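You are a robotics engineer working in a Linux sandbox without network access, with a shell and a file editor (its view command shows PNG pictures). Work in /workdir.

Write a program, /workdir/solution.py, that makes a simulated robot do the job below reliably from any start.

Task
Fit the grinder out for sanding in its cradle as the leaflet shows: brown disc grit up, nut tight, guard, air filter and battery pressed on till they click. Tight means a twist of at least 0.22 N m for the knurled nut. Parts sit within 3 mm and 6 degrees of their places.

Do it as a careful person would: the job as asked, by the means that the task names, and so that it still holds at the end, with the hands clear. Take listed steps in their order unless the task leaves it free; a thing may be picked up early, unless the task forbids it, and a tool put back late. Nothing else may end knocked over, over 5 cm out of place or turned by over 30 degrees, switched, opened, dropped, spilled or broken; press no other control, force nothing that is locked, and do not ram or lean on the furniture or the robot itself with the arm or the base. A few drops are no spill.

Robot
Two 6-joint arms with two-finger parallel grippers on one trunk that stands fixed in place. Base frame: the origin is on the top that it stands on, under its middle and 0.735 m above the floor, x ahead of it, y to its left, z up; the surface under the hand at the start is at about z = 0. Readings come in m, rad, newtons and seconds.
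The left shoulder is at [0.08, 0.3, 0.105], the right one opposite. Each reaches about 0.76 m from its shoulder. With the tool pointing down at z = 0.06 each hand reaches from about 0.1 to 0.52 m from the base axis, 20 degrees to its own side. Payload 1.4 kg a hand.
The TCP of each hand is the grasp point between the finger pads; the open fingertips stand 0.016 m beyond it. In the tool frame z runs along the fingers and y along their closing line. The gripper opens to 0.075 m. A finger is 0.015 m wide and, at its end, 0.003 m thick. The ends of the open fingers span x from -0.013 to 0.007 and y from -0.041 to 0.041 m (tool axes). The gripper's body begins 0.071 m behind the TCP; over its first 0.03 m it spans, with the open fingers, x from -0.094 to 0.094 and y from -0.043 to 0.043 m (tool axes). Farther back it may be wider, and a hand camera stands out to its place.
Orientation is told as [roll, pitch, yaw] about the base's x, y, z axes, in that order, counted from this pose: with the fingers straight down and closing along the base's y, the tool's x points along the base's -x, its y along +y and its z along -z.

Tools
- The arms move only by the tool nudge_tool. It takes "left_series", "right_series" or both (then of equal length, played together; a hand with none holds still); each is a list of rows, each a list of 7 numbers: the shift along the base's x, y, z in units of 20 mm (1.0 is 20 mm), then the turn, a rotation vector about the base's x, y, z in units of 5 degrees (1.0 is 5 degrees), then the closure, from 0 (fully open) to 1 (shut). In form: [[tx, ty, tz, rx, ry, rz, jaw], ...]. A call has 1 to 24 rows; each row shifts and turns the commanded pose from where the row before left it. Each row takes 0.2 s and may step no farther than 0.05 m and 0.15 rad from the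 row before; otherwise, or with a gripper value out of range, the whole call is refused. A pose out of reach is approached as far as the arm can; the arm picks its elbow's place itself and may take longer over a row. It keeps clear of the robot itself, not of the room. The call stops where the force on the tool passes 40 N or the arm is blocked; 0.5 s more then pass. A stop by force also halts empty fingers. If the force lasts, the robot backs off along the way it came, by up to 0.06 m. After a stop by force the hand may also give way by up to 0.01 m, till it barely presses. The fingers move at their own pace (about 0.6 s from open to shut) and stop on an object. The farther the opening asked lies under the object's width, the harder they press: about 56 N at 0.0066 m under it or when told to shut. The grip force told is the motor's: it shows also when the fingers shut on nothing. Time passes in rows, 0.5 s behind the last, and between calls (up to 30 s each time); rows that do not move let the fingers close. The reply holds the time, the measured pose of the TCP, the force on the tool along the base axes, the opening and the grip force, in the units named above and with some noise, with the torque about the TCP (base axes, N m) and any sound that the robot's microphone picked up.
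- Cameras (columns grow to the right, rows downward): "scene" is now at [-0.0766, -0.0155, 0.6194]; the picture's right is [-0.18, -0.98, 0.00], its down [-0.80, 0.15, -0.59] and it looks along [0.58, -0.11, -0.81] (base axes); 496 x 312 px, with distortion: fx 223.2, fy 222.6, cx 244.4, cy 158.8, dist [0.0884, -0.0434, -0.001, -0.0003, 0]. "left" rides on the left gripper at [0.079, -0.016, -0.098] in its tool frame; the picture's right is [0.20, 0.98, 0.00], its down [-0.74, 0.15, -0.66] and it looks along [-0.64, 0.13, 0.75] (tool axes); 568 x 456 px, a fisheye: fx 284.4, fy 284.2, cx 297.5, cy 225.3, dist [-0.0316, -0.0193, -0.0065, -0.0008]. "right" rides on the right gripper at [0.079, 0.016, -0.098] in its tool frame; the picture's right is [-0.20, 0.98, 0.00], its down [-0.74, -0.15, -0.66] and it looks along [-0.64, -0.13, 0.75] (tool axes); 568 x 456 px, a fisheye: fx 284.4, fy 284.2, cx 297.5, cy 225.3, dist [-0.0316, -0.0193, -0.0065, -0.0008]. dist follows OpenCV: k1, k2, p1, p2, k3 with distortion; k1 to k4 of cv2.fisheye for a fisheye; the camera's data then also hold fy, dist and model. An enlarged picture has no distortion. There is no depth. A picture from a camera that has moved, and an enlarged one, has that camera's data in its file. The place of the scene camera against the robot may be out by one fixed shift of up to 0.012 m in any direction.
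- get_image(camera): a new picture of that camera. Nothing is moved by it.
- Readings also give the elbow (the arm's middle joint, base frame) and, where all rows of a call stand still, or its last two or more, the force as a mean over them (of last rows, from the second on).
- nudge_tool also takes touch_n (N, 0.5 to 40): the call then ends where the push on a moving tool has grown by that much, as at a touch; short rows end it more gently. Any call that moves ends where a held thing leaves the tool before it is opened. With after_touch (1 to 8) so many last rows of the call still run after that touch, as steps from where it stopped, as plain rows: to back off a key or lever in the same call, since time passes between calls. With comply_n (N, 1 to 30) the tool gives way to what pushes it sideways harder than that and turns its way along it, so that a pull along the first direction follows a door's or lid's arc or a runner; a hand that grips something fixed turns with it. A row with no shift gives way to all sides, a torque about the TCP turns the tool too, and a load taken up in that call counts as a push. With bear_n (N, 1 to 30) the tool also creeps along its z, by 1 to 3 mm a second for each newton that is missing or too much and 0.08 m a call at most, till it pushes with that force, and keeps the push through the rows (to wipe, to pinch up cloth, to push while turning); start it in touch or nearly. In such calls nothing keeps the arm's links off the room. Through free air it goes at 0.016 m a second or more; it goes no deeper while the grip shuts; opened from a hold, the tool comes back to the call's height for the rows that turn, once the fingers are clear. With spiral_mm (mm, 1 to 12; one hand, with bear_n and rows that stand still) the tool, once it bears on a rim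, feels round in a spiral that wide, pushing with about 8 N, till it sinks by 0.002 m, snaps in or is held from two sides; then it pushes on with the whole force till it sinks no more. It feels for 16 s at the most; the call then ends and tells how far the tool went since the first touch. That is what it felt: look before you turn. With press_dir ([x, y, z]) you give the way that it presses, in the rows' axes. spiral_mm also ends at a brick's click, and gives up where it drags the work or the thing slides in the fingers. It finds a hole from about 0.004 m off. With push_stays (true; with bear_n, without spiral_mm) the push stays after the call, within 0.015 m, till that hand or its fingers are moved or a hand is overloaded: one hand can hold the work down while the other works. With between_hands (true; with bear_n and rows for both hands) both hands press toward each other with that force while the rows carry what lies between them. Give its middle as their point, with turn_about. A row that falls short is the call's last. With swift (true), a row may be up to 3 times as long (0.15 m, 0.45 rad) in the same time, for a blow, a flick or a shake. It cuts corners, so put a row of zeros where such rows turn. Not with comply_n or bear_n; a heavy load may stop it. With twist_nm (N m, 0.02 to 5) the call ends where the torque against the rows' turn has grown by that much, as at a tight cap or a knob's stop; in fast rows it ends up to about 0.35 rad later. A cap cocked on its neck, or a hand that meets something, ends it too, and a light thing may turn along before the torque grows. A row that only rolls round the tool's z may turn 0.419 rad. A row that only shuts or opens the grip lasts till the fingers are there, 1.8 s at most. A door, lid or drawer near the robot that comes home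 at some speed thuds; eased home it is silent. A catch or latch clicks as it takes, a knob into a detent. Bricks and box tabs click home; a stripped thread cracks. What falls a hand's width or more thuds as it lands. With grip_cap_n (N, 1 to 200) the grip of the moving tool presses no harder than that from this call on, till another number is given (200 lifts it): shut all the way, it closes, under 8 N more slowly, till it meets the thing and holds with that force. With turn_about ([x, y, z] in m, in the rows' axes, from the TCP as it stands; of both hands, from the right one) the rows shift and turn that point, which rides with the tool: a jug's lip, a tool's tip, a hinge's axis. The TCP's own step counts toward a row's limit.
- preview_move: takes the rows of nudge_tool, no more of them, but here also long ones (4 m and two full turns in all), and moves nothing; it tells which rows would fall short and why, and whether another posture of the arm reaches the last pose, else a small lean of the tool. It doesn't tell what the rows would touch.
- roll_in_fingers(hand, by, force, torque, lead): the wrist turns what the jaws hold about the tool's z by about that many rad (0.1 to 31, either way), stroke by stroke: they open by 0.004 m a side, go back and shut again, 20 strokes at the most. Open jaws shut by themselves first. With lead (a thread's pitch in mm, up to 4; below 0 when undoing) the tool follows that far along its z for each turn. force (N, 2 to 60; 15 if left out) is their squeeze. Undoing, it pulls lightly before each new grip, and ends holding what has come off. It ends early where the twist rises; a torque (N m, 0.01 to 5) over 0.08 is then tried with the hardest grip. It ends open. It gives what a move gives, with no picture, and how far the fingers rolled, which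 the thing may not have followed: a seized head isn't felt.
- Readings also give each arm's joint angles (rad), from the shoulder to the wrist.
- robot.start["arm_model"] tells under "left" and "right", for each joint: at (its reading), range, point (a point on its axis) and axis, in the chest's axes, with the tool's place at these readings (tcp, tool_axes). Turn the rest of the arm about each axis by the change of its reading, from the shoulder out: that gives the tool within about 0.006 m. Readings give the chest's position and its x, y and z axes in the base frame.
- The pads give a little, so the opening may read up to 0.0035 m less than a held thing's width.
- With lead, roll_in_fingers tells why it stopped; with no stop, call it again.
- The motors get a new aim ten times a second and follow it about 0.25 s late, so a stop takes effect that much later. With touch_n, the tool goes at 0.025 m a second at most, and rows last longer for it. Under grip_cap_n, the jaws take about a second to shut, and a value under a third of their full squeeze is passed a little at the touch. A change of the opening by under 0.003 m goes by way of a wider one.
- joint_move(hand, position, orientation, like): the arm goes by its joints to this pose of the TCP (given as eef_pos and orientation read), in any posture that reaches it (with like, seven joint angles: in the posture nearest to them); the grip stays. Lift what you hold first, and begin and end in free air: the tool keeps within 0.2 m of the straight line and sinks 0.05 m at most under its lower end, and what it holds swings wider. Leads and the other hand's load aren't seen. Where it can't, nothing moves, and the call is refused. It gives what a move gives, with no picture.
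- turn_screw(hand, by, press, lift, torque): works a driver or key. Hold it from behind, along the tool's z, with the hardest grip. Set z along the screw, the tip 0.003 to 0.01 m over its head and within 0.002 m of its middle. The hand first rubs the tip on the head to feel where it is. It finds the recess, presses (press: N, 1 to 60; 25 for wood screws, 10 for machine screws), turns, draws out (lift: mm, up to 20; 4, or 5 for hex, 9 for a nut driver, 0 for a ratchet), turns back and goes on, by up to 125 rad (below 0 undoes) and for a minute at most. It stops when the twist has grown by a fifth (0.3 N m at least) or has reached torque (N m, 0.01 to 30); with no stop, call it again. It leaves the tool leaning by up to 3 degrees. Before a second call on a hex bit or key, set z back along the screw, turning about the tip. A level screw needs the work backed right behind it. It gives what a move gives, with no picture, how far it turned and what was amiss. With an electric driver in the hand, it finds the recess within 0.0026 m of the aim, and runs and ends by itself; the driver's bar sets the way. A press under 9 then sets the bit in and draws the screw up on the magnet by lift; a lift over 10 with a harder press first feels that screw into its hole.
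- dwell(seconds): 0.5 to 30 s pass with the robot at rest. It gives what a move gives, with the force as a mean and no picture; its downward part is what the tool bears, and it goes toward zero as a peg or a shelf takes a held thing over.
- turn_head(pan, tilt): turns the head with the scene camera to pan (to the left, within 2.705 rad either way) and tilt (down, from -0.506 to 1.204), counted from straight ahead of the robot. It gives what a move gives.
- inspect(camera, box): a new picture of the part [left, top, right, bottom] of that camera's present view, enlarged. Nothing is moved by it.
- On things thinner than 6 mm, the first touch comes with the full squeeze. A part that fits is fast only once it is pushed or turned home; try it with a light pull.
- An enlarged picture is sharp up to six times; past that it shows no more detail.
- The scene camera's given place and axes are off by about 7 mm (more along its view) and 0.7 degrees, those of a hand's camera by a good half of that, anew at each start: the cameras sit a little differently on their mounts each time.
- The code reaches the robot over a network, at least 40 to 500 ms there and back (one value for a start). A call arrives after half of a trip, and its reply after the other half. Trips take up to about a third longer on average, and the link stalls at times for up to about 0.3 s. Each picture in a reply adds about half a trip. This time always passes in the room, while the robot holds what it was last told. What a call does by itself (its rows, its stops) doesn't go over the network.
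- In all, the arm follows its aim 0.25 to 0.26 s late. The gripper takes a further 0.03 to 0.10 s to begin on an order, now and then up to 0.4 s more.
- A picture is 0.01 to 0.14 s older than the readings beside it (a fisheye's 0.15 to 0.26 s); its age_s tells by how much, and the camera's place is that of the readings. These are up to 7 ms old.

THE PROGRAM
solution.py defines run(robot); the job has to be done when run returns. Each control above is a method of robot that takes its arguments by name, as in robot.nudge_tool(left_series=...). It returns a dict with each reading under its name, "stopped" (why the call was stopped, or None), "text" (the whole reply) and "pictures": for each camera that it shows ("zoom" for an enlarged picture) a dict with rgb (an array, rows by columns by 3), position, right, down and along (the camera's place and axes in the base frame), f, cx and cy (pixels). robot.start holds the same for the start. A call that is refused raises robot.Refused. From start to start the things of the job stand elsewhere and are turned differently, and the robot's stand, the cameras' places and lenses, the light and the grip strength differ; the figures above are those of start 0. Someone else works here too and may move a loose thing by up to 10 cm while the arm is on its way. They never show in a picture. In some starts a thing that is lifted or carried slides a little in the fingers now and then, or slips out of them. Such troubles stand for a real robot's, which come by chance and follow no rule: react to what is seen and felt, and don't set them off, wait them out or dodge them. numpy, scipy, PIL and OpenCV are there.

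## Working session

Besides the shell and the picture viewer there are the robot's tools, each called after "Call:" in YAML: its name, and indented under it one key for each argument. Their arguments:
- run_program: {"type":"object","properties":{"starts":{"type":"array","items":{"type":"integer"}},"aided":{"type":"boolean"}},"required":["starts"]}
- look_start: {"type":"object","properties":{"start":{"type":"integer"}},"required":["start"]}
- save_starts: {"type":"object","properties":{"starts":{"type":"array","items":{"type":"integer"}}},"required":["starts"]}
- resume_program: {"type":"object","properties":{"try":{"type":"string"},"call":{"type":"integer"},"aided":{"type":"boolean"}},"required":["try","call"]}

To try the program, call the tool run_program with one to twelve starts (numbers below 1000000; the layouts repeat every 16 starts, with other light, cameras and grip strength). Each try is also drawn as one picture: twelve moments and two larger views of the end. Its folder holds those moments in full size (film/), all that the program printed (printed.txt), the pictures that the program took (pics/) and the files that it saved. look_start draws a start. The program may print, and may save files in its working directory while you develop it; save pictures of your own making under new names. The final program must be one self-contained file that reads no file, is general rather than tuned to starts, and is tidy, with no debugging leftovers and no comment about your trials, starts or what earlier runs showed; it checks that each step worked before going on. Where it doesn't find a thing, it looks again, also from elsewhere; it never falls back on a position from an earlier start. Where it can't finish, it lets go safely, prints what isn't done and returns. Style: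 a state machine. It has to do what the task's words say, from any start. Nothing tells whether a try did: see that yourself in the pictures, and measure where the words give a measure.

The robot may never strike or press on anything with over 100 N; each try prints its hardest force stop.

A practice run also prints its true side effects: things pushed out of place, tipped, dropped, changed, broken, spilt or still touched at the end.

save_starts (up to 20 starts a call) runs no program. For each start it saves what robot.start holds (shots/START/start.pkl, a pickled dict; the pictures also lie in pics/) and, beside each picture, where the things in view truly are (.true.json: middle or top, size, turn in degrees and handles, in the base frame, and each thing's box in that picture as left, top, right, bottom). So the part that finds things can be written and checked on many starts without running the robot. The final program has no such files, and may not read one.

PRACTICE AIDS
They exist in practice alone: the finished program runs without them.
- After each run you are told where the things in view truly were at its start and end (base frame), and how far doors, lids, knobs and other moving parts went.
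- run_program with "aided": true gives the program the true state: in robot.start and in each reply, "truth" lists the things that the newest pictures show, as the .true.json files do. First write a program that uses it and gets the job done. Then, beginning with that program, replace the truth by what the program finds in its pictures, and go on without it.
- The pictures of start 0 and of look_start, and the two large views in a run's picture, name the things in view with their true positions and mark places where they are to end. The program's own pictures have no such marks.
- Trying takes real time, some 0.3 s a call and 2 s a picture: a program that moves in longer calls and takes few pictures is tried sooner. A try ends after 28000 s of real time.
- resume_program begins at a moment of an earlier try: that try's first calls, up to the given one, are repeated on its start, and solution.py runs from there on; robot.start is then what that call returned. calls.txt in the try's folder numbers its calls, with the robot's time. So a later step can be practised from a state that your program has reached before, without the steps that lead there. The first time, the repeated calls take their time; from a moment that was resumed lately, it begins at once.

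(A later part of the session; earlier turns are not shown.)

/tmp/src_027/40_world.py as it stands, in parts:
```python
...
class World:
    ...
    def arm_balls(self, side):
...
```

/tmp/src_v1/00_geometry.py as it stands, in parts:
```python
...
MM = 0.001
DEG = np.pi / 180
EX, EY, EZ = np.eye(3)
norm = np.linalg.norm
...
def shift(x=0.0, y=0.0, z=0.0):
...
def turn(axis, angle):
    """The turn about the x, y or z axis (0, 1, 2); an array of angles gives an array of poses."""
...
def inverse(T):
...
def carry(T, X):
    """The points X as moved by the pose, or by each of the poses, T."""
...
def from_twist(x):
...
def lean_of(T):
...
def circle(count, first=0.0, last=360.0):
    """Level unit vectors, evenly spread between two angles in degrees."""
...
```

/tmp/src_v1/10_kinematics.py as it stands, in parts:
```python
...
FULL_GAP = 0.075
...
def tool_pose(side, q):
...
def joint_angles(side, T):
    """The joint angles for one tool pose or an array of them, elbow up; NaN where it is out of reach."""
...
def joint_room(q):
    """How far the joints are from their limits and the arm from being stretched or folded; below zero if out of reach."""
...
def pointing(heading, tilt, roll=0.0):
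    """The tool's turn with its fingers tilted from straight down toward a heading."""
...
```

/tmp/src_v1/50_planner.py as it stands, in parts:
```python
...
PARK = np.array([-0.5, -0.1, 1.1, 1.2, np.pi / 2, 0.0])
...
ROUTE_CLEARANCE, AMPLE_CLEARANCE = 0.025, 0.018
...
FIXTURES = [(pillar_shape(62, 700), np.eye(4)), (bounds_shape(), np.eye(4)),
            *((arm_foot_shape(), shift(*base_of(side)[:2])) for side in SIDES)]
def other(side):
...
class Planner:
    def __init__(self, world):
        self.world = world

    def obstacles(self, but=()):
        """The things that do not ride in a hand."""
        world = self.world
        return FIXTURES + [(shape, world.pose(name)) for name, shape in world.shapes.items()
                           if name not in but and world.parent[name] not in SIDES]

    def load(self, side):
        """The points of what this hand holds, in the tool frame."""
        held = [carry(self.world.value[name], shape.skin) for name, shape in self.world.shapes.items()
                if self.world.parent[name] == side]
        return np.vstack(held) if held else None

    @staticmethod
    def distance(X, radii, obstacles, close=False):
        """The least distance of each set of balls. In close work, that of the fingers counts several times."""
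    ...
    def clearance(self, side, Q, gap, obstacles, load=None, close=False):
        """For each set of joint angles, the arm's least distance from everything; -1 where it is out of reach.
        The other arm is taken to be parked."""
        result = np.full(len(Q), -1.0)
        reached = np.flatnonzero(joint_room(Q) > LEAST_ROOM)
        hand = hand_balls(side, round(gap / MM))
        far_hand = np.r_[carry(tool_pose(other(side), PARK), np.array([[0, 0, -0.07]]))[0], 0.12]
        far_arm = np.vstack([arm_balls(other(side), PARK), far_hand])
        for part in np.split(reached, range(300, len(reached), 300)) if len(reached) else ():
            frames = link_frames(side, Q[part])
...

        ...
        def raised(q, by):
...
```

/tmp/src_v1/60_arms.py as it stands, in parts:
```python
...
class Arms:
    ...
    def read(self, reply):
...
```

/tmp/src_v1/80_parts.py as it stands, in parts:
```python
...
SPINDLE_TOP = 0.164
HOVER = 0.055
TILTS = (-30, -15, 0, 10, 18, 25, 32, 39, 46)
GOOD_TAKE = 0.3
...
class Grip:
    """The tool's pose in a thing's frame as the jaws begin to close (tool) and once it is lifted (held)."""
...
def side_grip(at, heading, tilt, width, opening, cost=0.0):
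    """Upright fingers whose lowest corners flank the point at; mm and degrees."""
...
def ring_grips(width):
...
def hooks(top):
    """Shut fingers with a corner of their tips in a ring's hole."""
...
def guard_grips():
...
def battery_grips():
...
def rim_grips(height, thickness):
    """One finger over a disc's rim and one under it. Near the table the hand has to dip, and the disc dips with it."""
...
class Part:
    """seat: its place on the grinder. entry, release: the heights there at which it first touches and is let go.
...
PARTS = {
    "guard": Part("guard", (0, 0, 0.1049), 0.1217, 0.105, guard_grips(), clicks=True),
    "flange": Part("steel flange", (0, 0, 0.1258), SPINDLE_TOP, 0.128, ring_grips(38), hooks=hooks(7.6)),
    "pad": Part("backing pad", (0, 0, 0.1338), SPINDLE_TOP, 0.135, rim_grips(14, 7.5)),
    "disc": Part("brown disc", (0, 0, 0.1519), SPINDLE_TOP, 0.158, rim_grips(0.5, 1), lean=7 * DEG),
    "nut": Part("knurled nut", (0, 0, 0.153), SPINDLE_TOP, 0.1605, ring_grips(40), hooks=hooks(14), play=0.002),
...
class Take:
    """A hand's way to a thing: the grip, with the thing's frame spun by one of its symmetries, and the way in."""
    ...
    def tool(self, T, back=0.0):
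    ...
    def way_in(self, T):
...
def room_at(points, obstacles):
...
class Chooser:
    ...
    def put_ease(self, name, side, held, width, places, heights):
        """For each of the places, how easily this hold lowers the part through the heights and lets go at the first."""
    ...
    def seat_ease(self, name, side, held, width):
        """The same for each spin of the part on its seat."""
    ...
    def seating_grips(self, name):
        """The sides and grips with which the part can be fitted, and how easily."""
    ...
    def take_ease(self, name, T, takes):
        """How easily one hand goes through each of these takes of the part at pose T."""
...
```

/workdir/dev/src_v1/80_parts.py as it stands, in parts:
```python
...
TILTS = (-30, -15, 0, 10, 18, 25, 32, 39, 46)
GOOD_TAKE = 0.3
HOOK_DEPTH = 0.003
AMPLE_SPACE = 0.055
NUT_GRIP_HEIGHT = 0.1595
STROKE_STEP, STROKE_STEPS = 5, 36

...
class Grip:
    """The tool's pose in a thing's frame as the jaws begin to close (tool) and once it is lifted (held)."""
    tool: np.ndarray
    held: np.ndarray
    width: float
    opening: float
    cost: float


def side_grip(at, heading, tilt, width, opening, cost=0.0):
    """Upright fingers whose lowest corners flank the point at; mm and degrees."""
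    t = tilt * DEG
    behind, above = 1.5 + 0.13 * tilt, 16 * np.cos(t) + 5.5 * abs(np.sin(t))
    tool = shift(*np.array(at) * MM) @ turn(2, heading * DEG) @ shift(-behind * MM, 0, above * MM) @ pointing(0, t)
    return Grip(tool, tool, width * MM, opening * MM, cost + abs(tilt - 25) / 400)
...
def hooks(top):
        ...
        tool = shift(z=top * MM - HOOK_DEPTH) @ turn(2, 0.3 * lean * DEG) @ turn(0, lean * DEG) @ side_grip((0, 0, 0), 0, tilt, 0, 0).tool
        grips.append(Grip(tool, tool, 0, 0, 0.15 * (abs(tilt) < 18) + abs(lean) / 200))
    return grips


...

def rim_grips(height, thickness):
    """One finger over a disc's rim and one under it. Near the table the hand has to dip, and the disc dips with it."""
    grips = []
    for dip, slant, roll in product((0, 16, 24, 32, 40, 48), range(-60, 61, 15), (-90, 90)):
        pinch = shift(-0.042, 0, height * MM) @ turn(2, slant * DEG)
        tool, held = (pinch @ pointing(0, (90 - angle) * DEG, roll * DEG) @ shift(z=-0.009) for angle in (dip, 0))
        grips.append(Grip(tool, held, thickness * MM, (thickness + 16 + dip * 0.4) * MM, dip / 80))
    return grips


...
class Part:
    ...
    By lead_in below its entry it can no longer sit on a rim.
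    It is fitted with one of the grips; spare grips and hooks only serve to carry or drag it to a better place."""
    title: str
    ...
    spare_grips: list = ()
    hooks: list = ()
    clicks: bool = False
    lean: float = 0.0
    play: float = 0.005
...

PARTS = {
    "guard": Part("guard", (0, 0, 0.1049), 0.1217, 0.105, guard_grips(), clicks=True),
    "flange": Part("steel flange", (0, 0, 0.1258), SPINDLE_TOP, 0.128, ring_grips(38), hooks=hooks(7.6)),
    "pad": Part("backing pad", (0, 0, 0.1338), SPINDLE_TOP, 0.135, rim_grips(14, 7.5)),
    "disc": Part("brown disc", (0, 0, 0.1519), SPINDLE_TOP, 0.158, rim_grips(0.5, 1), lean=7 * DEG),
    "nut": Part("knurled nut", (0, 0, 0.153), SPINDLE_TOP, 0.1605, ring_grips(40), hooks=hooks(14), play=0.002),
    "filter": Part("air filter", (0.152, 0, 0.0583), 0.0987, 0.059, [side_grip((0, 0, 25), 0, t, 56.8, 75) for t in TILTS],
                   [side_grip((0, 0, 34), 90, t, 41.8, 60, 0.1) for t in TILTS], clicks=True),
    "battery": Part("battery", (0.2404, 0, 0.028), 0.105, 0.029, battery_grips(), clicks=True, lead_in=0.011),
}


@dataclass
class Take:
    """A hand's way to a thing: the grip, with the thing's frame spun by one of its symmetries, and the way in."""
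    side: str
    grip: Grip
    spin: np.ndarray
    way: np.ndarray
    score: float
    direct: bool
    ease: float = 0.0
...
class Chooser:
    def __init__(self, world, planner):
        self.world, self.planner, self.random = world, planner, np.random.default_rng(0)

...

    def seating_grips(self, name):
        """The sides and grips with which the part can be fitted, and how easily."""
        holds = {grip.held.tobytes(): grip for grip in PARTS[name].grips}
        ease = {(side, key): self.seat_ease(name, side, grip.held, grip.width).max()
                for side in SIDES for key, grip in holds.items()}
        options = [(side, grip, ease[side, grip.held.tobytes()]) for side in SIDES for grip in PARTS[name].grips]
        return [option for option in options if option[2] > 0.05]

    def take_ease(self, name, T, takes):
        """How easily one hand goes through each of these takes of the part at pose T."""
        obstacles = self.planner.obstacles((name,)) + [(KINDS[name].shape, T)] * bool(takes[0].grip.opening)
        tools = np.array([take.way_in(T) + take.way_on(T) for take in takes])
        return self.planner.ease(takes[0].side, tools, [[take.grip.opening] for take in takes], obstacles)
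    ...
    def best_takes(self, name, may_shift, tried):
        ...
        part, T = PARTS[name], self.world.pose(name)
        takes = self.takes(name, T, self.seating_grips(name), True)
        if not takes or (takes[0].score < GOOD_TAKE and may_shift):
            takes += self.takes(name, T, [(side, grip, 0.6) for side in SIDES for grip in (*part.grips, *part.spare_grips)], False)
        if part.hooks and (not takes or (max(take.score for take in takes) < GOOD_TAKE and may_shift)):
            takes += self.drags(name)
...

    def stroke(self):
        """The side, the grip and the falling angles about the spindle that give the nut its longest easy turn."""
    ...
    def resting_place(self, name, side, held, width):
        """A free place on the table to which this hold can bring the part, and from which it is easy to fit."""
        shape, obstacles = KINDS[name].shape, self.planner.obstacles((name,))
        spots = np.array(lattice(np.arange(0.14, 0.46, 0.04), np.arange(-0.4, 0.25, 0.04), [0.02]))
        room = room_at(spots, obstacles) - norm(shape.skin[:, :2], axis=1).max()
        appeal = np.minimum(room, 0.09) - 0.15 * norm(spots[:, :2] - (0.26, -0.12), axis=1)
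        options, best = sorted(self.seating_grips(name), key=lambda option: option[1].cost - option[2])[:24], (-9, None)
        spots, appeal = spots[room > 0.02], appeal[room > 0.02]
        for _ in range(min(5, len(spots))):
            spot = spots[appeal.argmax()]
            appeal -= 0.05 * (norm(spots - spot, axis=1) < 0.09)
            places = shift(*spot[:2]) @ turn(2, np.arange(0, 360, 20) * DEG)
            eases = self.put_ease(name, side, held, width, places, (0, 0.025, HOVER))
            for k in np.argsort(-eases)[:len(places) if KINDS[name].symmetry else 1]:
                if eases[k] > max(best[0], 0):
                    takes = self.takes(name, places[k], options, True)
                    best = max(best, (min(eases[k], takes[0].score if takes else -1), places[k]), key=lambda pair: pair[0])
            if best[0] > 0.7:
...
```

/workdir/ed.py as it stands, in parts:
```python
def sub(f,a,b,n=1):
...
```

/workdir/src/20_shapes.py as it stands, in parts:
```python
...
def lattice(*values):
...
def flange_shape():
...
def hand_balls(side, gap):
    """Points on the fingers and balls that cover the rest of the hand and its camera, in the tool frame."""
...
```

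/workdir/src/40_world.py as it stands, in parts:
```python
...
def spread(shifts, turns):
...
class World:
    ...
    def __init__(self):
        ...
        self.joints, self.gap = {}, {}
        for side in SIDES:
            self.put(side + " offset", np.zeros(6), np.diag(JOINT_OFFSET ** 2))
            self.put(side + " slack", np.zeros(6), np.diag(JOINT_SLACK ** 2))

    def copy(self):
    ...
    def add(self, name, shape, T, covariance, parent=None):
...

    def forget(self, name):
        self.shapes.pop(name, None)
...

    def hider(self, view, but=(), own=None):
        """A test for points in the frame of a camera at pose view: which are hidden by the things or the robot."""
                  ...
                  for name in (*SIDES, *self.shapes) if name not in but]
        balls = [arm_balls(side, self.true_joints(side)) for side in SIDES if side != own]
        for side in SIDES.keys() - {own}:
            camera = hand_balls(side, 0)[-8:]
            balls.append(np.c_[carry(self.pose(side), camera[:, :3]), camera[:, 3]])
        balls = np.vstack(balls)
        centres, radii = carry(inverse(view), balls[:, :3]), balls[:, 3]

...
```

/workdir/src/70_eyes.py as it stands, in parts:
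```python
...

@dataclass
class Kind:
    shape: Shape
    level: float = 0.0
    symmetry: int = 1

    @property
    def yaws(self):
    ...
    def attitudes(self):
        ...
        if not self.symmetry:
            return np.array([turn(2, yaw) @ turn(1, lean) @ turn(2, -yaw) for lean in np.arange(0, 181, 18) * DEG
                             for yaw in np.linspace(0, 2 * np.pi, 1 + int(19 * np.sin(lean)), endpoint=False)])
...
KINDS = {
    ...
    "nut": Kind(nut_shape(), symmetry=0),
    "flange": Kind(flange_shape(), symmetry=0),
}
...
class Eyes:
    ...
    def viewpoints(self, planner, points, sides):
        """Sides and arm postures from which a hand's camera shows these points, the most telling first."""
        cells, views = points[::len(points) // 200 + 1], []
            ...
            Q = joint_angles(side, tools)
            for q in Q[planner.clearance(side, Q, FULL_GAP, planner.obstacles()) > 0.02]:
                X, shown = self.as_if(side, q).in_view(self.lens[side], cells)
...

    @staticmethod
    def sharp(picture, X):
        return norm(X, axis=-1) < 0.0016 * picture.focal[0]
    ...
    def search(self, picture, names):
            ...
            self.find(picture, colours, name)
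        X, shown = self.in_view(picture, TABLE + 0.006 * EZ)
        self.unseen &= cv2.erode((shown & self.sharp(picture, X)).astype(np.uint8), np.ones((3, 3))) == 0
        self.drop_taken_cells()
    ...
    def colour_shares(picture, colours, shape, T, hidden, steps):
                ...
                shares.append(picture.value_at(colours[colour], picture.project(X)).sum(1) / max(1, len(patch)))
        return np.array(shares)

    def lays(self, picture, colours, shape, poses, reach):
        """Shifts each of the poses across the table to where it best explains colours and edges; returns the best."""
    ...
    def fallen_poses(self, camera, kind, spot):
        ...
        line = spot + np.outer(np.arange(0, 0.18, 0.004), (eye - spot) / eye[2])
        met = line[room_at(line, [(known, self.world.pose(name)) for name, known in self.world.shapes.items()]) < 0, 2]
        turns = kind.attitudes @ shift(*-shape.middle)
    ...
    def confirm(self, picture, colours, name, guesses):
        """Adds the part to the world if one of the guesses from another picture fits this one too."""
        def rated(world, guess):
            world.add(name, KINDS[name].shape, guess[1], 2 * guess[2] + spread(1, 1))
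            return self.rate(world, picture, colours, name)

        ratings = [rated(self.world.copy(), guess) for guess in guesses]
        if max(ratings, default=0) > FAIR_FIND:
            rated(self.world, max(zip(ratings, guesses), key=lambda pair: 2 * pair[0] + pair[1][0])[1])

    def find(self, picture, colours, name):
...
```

```bash
cd /workdir && cat /tmp/o1 /tmp/o2 | sort -k2,2 -s | sed -e 's/  */ /g'
```

```text
 ~~~~~~~~~^^^^^^^^^^^^^^^^^^^^^^^^^^^^^^^^^^^^^^^^^^^^
 ~~~~~~^^^
 File "/tmp/v.py", line 13, in <module>
 File "/workdir/src/70_eyes.py", line 281, in guesses
 File "/workdir/src/70_eyes.py", line 250, in lays
Traceback (most recent call last):
33 battery true 0: 1 1.11 [10. -6. -5.] lean 2 (25s) => [ 7. -2. -3.] lean 1
44 battery true 90: 5 1.10 [ 8. -3. -1.] lean 90 (26s) => [ 6. -0. 5.] lean 92
45 battery true 90: 3 1.08 [ 5. 1. -2.] lean 87 (26s) => [ 0. -2. 1.] lean 89
47 battery true 0: 6 0.97 [15. 5. -3.] lean 1 (21s) => [17. 4. -4.] lean 1
49 battery true 90: 6 0.88 [ 9. -3. -4.] lean 90 (30s) => [ 6. -1. -2.] lean 90
51 battery true 90: 8 1.04 [-8. -3. 3.] lean 90 (34s) => [-7. -5. 1.] lean 90
52 battery true 90: 5 1.11 [-14. -3. -1.] lean 91 (28s) => [-16. -3. 2.] lean 90
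53 battery true 90: 4 1.09 [11. 9. -1.] lean 90 (35s) => [ 8. 6. -1.] lean 91
33 disc true 5: 13 1.16 [-140. 108. 20.] lean 167 (9s) => [-140. 109. 17.] lean 167
44 disc true 48: 3 0.95 [ 120. 35. -110.] lean 64 (5s) | near 7 0.91 [ 84. -10. -43.] lean 75
45 disc true 171: 10 1.16 [-0. -1. 2.] lean 171 (8s) => [2. 1. 1.] lean 171
47 disc true 5: 2 1.12 [-7. 9. -2.] lean 72 (5s) => [-5. 10. 1.] lean 4
48 disc true 10: 7 1.16 [44. -4. 60.] lean 45 (6s) => [ 9. -2. -3.] lean 9
49 disc true 38: 3 1.10 [-23. -7. 22.] lean 81 (6s) => [ 1. -0. -1.] lean 38
51 disc true 39: 7 1.13 [-5. -4. 3.] lean 40 (9s) => [-3. -4. 0.] lean 39
52 disc true 11: 6 1.14 [23. 16. 53.] lean 46 (8s) => [72. 41. 14.] lean 134
53 disc true 44: 4 0.94 [ 2. 18. -9.] lean 47 (8s) => [-5. 14. -0.] lean 44
33 flange true 0: 9 1.09 [ 12. 3. -19.] lean 175 (15s) => [ 6. -1. -7.] lean 3
44 flange true 0: 5 1.11 [ 14. 5. -32.] lean 160 (12s) => [ 5. -1. -3.] lean 176
45 flange true 0: 8 1.13 [ 22. 10. -49.] lean 159 (12s) => [ 0. 2. -4.] lean 177
46 flange true 0: none (14s) | near 8 1.09 [11. -3. -5.] lean 3
47 flange true 0: 8 1.13 [ 20. -4. -50.] lean 158 (11s) => [-4. 1. -2.] lean 178
48 flange true 0: 9 1.10 [-199. 539. 81.] lean 91 (10s) => [ 8. -4. -4.] lean 4
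49 flange true 180: 2 0.93 [ 54. -118. 112.] lean 52 (14s) | near 12 1.08 [ 8. -1. -6.] lean 3
50 flange true 0: 8 1.06 [ 24. -3. -44.] lean 168 (17s) => [-1. 1. -3.] lean 2
51 flange true 0: 8 1.12 [ 15. 2. -43.] lean 158 (18s) => [-5. -1. -0.] lean 180
52 flange true 0: 7 1.12 [ 4. -0. -23.] lean 6 (17s) => [-9. -3. -3.] lean 3
53 flange true 180: 11 1.10 [ 22. 11. -48.] lean 155 (18s) => [-2. 4. -3.] lean 177
33 guard true 0: 3 1.12 [-6. -5. -0.] lean 0 (53s) => [-6. -6. -1.] lean 0
44 guard true 0: 3 1.04 [ 4. -1. 1.] lean 0 (38s) => [ 5. -2. -0.] lean 1
45 guard true 22: 1 1.13 [ 2. 1. -2.] lean 22 (40s) => [ 0. 2. -0.] lean 21
46 guard true 0: 2 0.94 [-114. 484. 38.] lean 86 (46s) | near 2 1.06 [ 1. -9. 2.] lean 2
47 guard true 0: 4 0.95 [-243. 656. 26.] lean 84 (32s) | near 1 1.01 [13. 1. -0.] lean 0
48 guard true 0: 2 1.06 [ 9. -8. -5.] lean 0 (29s) => [10. -4. -4.] lean 0
49 guard true 0: 3 1.10 [ 3. -6. -1.] lean 0 (34s) => [ 3. -7. -1.] lean 0
50 guard true 0: 5 1.11 [ 3. 0. -5.] lean 0 (50s) => [-0. 1. -1.] lean 1
51 guard true 0: 3 1.12 [-5. -3. -0.] lean 0 (52s) => [-6. -4. 0.] lean 1
52 guard true 0: 3 1.11 [-13. -1. 1.] lean 0 (34s) => [-14. -3. -2.] lean 2
53 guard true 0: 8 1.08 [14. 6. -7.] lean 0 (52s) => [10. 8. -2.] lean 0
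IndexError: index 0 is out of bounds for axis 0 with size 0
 for lay in self.lays(picture, colours, kind.shape, poses, 0.021)[:8]]
 G=J.eyes.guesses(P,col,name); o+=" | near "+(f"{len(G)} {G[0][0]:.2f} {err(name,G[0][1],t)}" if G else 'none')
```

```bash
cd /workdir && cat /tmp/o1 | head -5; pkill -f /tmp/v.py; cat > /tmp/e.py <<'E'
from ed import sub
Y='70_eyes.py'
sub(Y,'''        return np.array(shares)

    def lays''','''        return np.array(shares or [0 * steps[:, 0]])

    def lays''')
sub(Y,'''    symmetry: int = 1
''','''    symmetry: int = 1
    most_lean: float = 180
''')
sub(Y,'np.arange(0, 181, 18) * DEG','np.arange(0, self.most_lean + 1, 18) * DEG')
sub(Y,'Kind(flange_shape(), symmetry=0)','Kind(flange_shape(), symmetry=0, most_lean=90)')
sub(Y,'''        def rated(world, guess):
            world.add(name, KINDS[name].shape, guess[1], 2 * guess[2] + spread(1, 1))
            return self.rate(world, picture, colours, name)

        ratings = [rated(self.world.copy(), guess) for guess in guesses]
        if max(ratings, default=0) > FAIR_FIND:
            rated(self.world, max(zip(ratings, guesses), key=lambda pair: 2 * pair[0] + pair[1][0])[1])
''','''        shape, others = KINDS[name].shape, self.world.placed()

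        def rated(world, guess):
            world.add(name, shape, guess[1], 2 * guess[2] + spread(1, 1))
            rating, skin = self.rate(world, picture, colours, name), carry(world.pose(name), shape.skin)
            from_touch = abs(min(room_at(skin, others).min(), skin[:, 2].min()))
            return rating - 15 * max(0, from_touch - 0.005)

        ratings = [rated(self.world.copy(), guess) for guess in guesses]
        if max(ratings, default=0) > FAIR_FIND:
            rated(self.world, max(zip(ratings, guesses), key=lambda pair: 2 * pair[0] + pair[1][0])[1])
            self.world.rest_if_flat(name)
''')
sub(Y,'''[(known, self.world.pose(name)) for name, known in self.world.shapes.items()]) < 0''','''self.world.placed()) < 0''')
sub(Y,'''        X, shown = self.in_view(picture, TABLE + 0.006 * EZ)
''','''        self.mark_seen(picture)

    def mark_seen(self, picture):
        X, shown = self.in_view(picture, TABLE + 0.006 * EZ)
''')
sub(Y,'''"""Sides and arm postures from which a hand's camera shows these points, the most telling first."""''','''"""Sides and new arm postures from which a hand's camera shows these points, the most telling first."""''')
sub(Y,'''            for q in Q[planner.clearance(side, Q, FULL_GAP, planner.obstacles()) > 0.02]:''','''            Q = Q[np.abs(Q - self.world.true_joints(side)).max(1) > 0.3]
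            for q in Q[planner.clearance(side, Q, FULL_GAP, planner.obstacles()) > 0.02]:''')
W='40_world.py'
sub(W,'''    def forget(self, name):''','''    def rest_if_flat(self, name):
        """The same for a thing that seems to lie with one of its sides on the table."""
        T = self.pose(name)
        up = T[:3, :3] @ T[2, :3].round()
        flat = T @ from_twist(np.r_[0, 0, 0, np.cross(up, EZ) @ T[:3, :3]])
        lowest = carry(flat, np.vstack(self.shapes[name].solids))[:, 2].min()
        if norm(up - EZ) < (0.07 if self.shapes[name].reach < 0.04 else 0.045) and lowest < 0.006:
            self.rest(name, shift(z=-lowest) @ flat)

    def placed(self, but=()):
        """The shapes and poses of the things that do not ride in a hand."""
        return [(shape, self.pose(name)) for name, shape in self.shapes.items() if name not in but and self.parent[name] not in SIDES]

    def held_by(self, side):
        return next((name for name in self.shapes if self.parent[name] == side), None)

    def forget(self, name):''')
P='50_planner.py'
sub(P,'''        """The things that do not ride in a hand."""
        world = self.world
        return FIXTURES + [(shape, world.pose(name)) for name, shape in world.shapes.items()
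                           if name not in but and world.parent[name] not in SIDES]
''','''        return FIXTURES + self.world.placed(but)
''')
sub(P,'''        held = [carry(self.world.value[name], shape.skin) for name, shape in self.world.shapes.items()
                if self.world.parent[name] == side]
        return np.vstack(held) if held else None
''','''        name = self.world.held_by(side)
        return carry(self.world.value[name], self.world.shapes[name].skin) if name else None

    def far_arm(self, side):
        """The other arm as balls and shapes. Unless it holds something, it is taken to be parked."""
        world, far = self.world, other(side)
        name = world.held_by(far)
        if name:
            return world.balls(far), [(world.shape(thing), world.pose(thing)) for thing in (far, name)]
        hand = np.r_[carry(tool_pose(far, PARK), np.array([[0, 0, -0.07]]))[0], 0.12]
        return np.vstack([arm_balls(far, PARK), hand]), []
''')
sub(P,'''; -1 where it is out of reach.
        The other arm is taken to be parked."""''','''; -1 where it is out of reach."""''')
sub(P,'''        hand = hand_balls(side, round(gap / MM))
        far_hand = np.r_[carry(tool_pose(other(side), PARK), np.array([[0, 0, -0.07]]))[0], 0.12]
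        far_arm = np.vstack([arm_balls(other(side), PARK), far_hand])
''','''        hand, (far_arm, far_shapes) = hand_balls(side, round(gap / MM)), self.far_arm(side)
        obstacles = obstacles + far_shapes
''')
sub(W,'''        balls = [arm_balls(side, self.true_joints(side)) for side in SIDES if side != own]
        for side in SIDES.keys() - {own}:
            camera = hand_balls(side, 0)[-8:]
            balls.append(np.c_[carry(self.pose(side), camera[:, :3]), camera[:, 3]])
        balls = np.vstack(balls)
''','''        balls = np.vstack([self.balls(side) for side in SIDES if side != own])
''')
sub(W,'''    def hider(self''','''    def balls(self, side):
        """The balls that cover an arm and its camera."""
        camera = hand_balls(side, 0)[-8:]
        return np.vstack([arm_balls(side, self.true_joints(side)), np.c_[carry(self.pose(side), camera[:, :3]), camera[:, 3]]])

    def hider(self''')
R='80_parts.py'
sub(R,'''    """The tool's pose in a thing's frame as the jaws begin to close (tool) and once it is lifted (held)."""
    tool: np.ndarray
    held: np.ndarray
    width: float
    opening: float
    cost: float
''','''    """The tool's pose in a thing's frame as the jaws begin to close (tool) and once it is lifted (held)."""
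    tool: np.ndarray
    held: np.ndarray
    width: float
    opening: float
    cost: float
    on_rim: bool = False
    in_hole: bool = False

    def sinks(self, T):
        """Whether a fingertip would be in the table with the tool at pose T."""
        return T[2] @ (0, 0, 0.016, 1) - np.abs(T[2, :2]) @ (0.0055, self.opening / 2 + 0.002) < -0.0015
''')
sub(R,'''Grip(tool, tool, 0, 0, 0.15 * (abs(tilt) < 18) + abs(lean) / 200))''','''Grip(tool, tool, 0, 0, 0.15 * (abs(tilt) < 18) + abs(lean) / 200, in_hole=True))''')
sub(R,'''    for dip, slant, roll in product((0, 16, 24, 32, 40, 48), range(-60, 61, 15), (-90, 90)):''','''    for dip, slant, roll in product(dips, range(-60, 61, 15), (-90, 90)):''')
sub(R,'def rim_grips(height, thickness):','def rim_grips(height, thickness, dips=DIPS):')
sub(R,'''(thickness + 16 + dip * 0.4) * MM, dip / 80))
    return grips
''','''(thickness + 16 + abs(dip) * 0.4) * MM, abs(dip) / 80, on_rim=True))
    return grips


def pinches(at, across, width, depths, rolls=(0, 180)):
    """Grips from all round a closing line, turned from the y axis by across; the tips reach one of the depths past it."""
    tools = [(shift(*np.array(at) * MM) @ across @ pointing(0, angle * DEG, roll * DEG) @ shift(0.002, 0, (depth - 16) * MM), depth)
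             for angle, roll, depth in product(range(0, 360, 15), rolls, depths)]
    return [Grip(tool, tool, width * MM, min((width + 16) * MM, FULL_GAP), (max(depths) - depth) / 100) for tool, depth in tools]


def hole_pinches(top, depth):
    """A corner of one finger in a disc's hole and the other finger at its rim, from either face."""
    grips = [replace(side_grip((0, 27.5, top - depth), 0, tilt, 45, 51, 0.25), in_hole=True) for tilt in (-32, 32, 39, 46)]
    return grips + turned_over(grips, top / 2)


def turned_over(grips, middle):
    flip = shift(z=2 * middle * MM) @ turn(0, np.pi)
    return [replace(grip, tool=flip @ grip.tool, held=flip @ grip.held) for grip in grips]
''')
sub(R,'GOOD_TAKE = 0.3\n','DIPS = (0, 16, 24, 32, 40, 48)\nALONG_X, ALONG_Y = turn(2, np.pi / 2), np.eye(4)\nGOOD_TAKE = 0.3\n')
s=open('src/'+R).read()
a=s.index('PARTS = {'); b=s.index('@dataclass\nclass Take')
s=s[:a]+'''PARTS = {
    "guard": Part("guard", (0, 0, 0.1049), 0.1217, 0.105, guard_grips(), clicks=True,
                  fallen_grips=[grip for at in (-72, 72) for grip in pinches(57 * circle(1, at, at)[0] + 36 * EZ, turn(2, (at + 90) * DEG), 2, [8])]
                  + pinches((0, 0, 7), ALONG_Y, 55.4, [4])),
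    "flange": Part("steel flange", (0, 0, 0.1258), SPINDLE_TOP, 0.128, ring_grips(38), hooks=hooks(7.6),
                   fallen_grips=pinches((0, 0, 3.8), ALONG_Y, 38, (0, 3, 6), [0])),
    "pad": Part("backing pad", (0, 0, 0.1338), SPINDLE_TOP, 0.135, rim_grips(14, 7.5),
                fallen_grips=rim_grips(14, 7.5, -np.array(DIPS[1:])) + turned_over(ring_grips(36), 2.3) + hole_pinches(18, 4.5)[:4]),
    "disc": Part("brown disc", (0, 0, 0.1519), SPINDLE_TOP, 0.158, rim_grips(0.5, 1), lean=7 * DEG,
                 fallen_grips=rim_grips(0.5, 1, -np.array(DIPS[1:])) + hole_pinches(1, 1)),
    "nut": Part("knurled nut", (0, 0, 0.153), SPINDLE_TOP, 0.1605, ring_grips(40), hooks=hooks(14), play=0.002,
                fallen_grips=pinches((0, 0, 7), ALONG_Y, 40, (1, 4, 7), [0])),
    "filter": Part("air filter", (0.152, 0, 0.0583), 0.0987, 0.059, [side_grip((0, 0, 25), 0, t, 56.8, 75) for t in TILTS],
                   [side_grip((0, 0, 34), 90, t, 41.8, 60, 0.1) for t in TILTS], clicks=True,
                   fallen_grips=pinches((0, 0, 10), ALONG_Y, 56.8, [4]) + pinches((0, 26.5, 18), ALONG_X, 41.8, [6])),
    "battery": Part("battery", (0.2404, 0, 0.028), 0.105, 0.029, battery_grips(), clicks=True, lead_in=0.011,
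                    fallen_grips=pinches((5, 0, 38), ALONG_Y, 62.6, [10]) + pinches((1.2, 0, 38), ALONG_X, 52.5, [10])),
}


'''+s[b:]
open('src/'+R,'w').write(s)
sub(R,'''spare grips and hooks only serve to carry or drag it to a better place."""''','''spare grips and hooks only serve to carry or drag it to a better place,
    and fallen grips to pick it up when it lies otherwise than upright."""''')
sub(R,'''    hooks: list = ()
''','''    hooks: list = ()
    fallen_grips: list = ()
''')
sub(R,'''        holds = {grip.held.tobytes(): grip for grip in PARTS[name].grips}
        ease = {(side, key): self.seat_ease(name, side, grip.held, grip.width).max()
                for side in SIDES for key, grip in holds.items()}
        options = [(side, grip, ease[side, grip.held.tobytes()]) for side in SIDES for grip in PARTS[name].grips]
''','''        grips, twin = [*PARTS[name].grips, *(grip for grip in PARTS[name].fallen_grips if grip.on_rim and fallen)], self.world.copy()
        twin.forget(name)
        holds = {grip.held.tobytes(): grip for grip in grips}
        ease = {(side, key): Chooser(twin).seat_ease(name, side, grip.held, grip.width).max()
                for side in SIDES for key, grip in holds.items()}
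        options = [(side, grip, ease[side, grip.held.tobytes()]) for side in SIDES for grip in grips]
''')
sub(R,'def seating_grips(self, name):','def seating_grips(self, name, fallen=False):')
sub(R,'''    def __init__(self, world, planner):
        self.world, self.planner, self.random = world, planner, np.random.default_rng(0)''','''    def __init__(self, world):
        self.world, self.planner, self.random = world, Planner(world), np.random.default_rng(0)''')
sub(R,'''        obstacles = self.planner.obstacles((name,)) + [(KINDS[name].shape, T)] * bool(takes[0].grip.opening)
''','''        obstacles = self.planner.obstacles((name,)) + [(KINDS[name].shape, T)] * (not takes[0].grip.in_hole)
''')
sub(R,'''        for side in SIDES:
            some = [Take(side, grip, spin, way, score, direct) for hand, grip, score in options if hand == side
                    for spin in spins_of(name) for way in (grip.tool[:3, 2], -EZ)[:1 if KINDS[name].level else 2]]
''','''        for side, in_hole in product(SIDES, (False, True)):
            some = [Take(side, grip, spin, way, score, direct) for hand, grip, score in options if (hand, grip.in_hole) == (side, in_hole)
                    for spin in spins_of(name) if (tool := T @ spin @ grip.tool)[2, 2] < 0.5 and not grip.sinks(tool)
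                    for way in (grip.tool[:3, 2], -(T @ spin)[2, :3])[:1 if grip.on_rim else 2]]
''')
sub(R,'''        takes = self.takes(name, T, self.seating_grips(name), True)
        if not takes or (takes[0].score < GOOD_TAKE and may_shift):
            takes += self.takes(name, T, [(side, grip, 0.6) for side in SIDES for grip in (*part.grips, *part.spare_grips)], False)
        if part.hooks and (not takes''','''        fallen = lean_of(T) > 3 * DEG or abs(T[2, 3] - KINDS[name].level) > 0.004
        takes = self.takes(name, T, self.seating_grips(name, fallen), True)
        if not takes or (takes[0].score < GOOD_TAKE and (may_shift or fallen)):
            grips = (*part.grips, *part.spare_grips, *part.fallen_grips[:None if fallen else 0])
            takes += self.takes(name, T, [(side, grip, 0.6) for side in SIDES for grip in grips], False)
        if part.hooks and carry(T, KINDS[name].shape.skin)[:, 2].max() < 0.016 and (not takes''')
sub(R,'''    def stroke(self):''','''    def meetings(self, name, side):
        """Postures in which this hand can offer the part to the other, each with that hand's take; the best first."""
        world, part, taker, up = self.world, PARTS[name], other(side), shift(z=1.0)
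        hold, seating = inverse(world.value[name]), {id(grip): ease for hand, grip, ease in self.seating_grips(name) if hand == taker}
        takes = []
        for grip in (grip for grip in (*part.grips, *part.spare_grips) if np.allclose(grip.tool, grip.held)):
            some = [Take(taker, grip, spin, grip.tool[:3, 2], 0, id(grip) in seating) for spin in spins_of(name)]
            hand, tools = hand_balls(taker, round(grip.opening / MM)), np.array([take.way_in(up) for take in some])
            gaps = self.planner.distance(carry(tools, hand[:, :3]), hand[:, 3], [(world.shape(side), up @ hold)], True).min(1)
            takes += [replace(take, score=min(gap / AMPLE_CLEARANCE, 1) + 0.7 * take.direct + seating.get(id(grip), 0) - grip.cost)
                      for take, gap in zip(some, gaps) if gap > 0.3 * AMPLE_CLEARANCE]
        takes = sorted(takes, key=lambda take: -take.score - self.random.normal(0, 0.1))[:120]
        places = np.tile(np.eye(4), (30000, 1, 1))
        places[:, :3, :3] = Rotation.from_quat(self.random.normal(size=(len(places), 4))).as_matrix()
        places[:, :3, 3] = self.random.uniform(*MEETING_ROOM, (len(places), 3))
        rooms = joint_room(joint_angles(side, places[:, None] @ hold @ raised((0, -HOVER)))).min(1)
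        places, rooms, options = places[rooms > 0.22][:1500], rooms[rooms > 0.22][:1500], []
        for take in takes:
            room = np.minimum(rooms, joint_room(joint_angles(taker, places[:, None] @ take.way_in(np.eye(4))[::3])).min(1))
            scores = take.score + 4 * np.minimum(room, 0.35) - 3 * places[:, 2, 3]
            options += [(scores[k], places[k], take) for k in np.argsort(-scores)[:3] if room[k] > 0.15]
        for _, T, take in sorted(options, key=lambda option: -option[0])[:80]:
            twin, joints = world.copy(), joint_angles(side, T @ hold)
            twin.joints[side] = joints - world.joint_error(side)
            take = replace(take, ease=Chooser(twin).take_ease(name, T, [take])[0])
            clear = self.planner.clearance(side, joints[None], world.gap[side], self.planner.obstacles(), self.planner.load(side))
            if take.ease > 0.25 and clear[0] >= ROUTE_CLEARANCE:
                yield joints, take

    def free_spots(self, name):
        """A few spots of the table with room for the part, the handiest first."""
        spots = np.array(lattice(np.arange(0.14, 0.46, 0.04), np.arange(-0.4, 0.25, 0.04), [0.02]))
        room = room_at(spots, self.planner.obstacles((name,))) - norm(KINDS[name].shape.skin[:, :2], axis=1).max()
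        appeal = np.minimum(room, 0.09) - 0.15 * norm(spots[:, :2] - (0.26, -0.12), axis=1)
        spots, appeal = spots[room > 0.02], appeal[room > 0.02]
        for _ in range(min(5, len(spots))):
            spot = spots[appeal.argmax()]
            appeal -= 0.05 * (norm(spots - spot, axis=1) < 0.09)
            yield spot[:2]

    def stroke(self):''')
sub(R,'''        shape, obstacles = KINDS[name].shape, self.planner.obstacles((name,))
        spots = np.array(lattice(np.arange(0.14, 0.46, 0.04), np.arange(-0.4, 0.25, 0.04), [0.02]))
        room = room_at(spots, obstacles) - norm(shape.skin[:, :2], axis=1).max()
        appeal = np.minimum(room, 0.09) - 0.15 * norm(spots[:, :2] - (0.26, -0.12), axis=1)
        options, best = sorted(self.seating_grips(name), key=lambda option: option[1].cost - option[2])[:24], (-9, None)
        spots, appeal = spots[room > 0.02], appeal[room > 0.02]
        for _ in range(min(5, len(spots))):
            spot = spots[appeal.argmax()]
            appeal -= 0.05 * (norm(spots - spot, axis=1) < 0.09)
            places = shift(*spot[:2]) @ turn(2, np.arange(0, 360, 20) * DEG)
            eases = self.put_ease(name, side, held, width, places, (0, 0.025, HOVER))
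            for k in np.argsort(-eases)[:len(places) if KINDS[name].symmetry else 1]:
                if eases[k] > max(best[0], 0):
                    takes = self.takes(name, places[k], options, True)
''','''        options, best = sorted(self.seating_grips(name), key=lambda option: option[1].cost - option[2])[:24], (-9, None)
        for spot in self.free_spots(name):
            places = shift(*spot) @ turn(2, np.arange(0, 360, 20) * DEG)
            eases = self.put_ease(name, side, held, width, places, (0, 0.025, HOVER))
            for k in np.argsort(-eases)[:len(places) if KINDS[name].symmetry else 1]:
                if eases[k] > max(best[0], 0):
                    takes = self.without(name).takes(name, places[k], options, True)
''')
sub(R,'''        grips, twin = [*PARTS[name].grips, *(grip for grip in PARTS[name].fallen_grips if grip.on_rim and fallen)], self.world.copy()
        twin.forget(name)
''','''        grips = [*PARTS[name].grips, *(grip for grip in PARTS[name].fallen_grips if grip.on_rim and fallen)]
''')
sub(R,'Chooser(twin).seat_ease','self.without(name).seat_ease')
sub(R,'''    @staticmethod
    def stretch''','''    def without(self, name):
        """A chooser for the time when no hand holds this part."""
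        twin = self.world.copy()
        twin.forget(name)
        return Chooser(twin)

    @staticmethod
    def stretch''')
sub(R,'NUT_GRIP_HEIGHT = 0.1595\n','MEETING_ROOM = (0.2, -0.12, 0.14), (0.38, 0.12, 0.34)\nNUT_GRIP_HEIGHT = 0.1595\n')
E
PYTHONPATH=. python3 /tmp/e.py; grep -n "def drags" -A8 src/80_parts.py | head -12
```

```text
Traceback (most recent call last):
  File "/tmp/v.py", line 13, in <module>
    G=J.eyes.guesses(P,col,name); o+=" | near "+(f"{len(G)} {G[0][0]:.2f} {err(name,G[0][1],t)}" if G else 'none')
  File "/workdir/src/70_eyes.py", line 281, in guesses
    for lay in self.lays(picture, colours, kind.shape, poses, 0.021)[:8]]
244:    def drags(self, name):
245-        """Ways to draw a ring along the table to where there is more room. They grow step by step, and the best go on."""
246-        T, obstacles, random = self.world.pose(name), self.planner.obstacles((name,)), self.random
247-        column = T[:3, 3] + np.outer((0.005, 0.04, 0.065, 0.09), EZ)
248-        least, drags = min(room_at(column, obstacles)[0], 0.023) - 0.002, []
249-        hooked = self.takes(name, T, [(side, hook, 1) for side in SIDES for hook in PARTS[name].hooks], False)
250-        front = [replace(take, slide=np.zeros((2, 6))) for take in hooked[:60]]
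251-        while front and len(front[0].slide) < 22:
252-            grown, cells, odds = [], {}, np.exp([4 * take.score for take in front])
```

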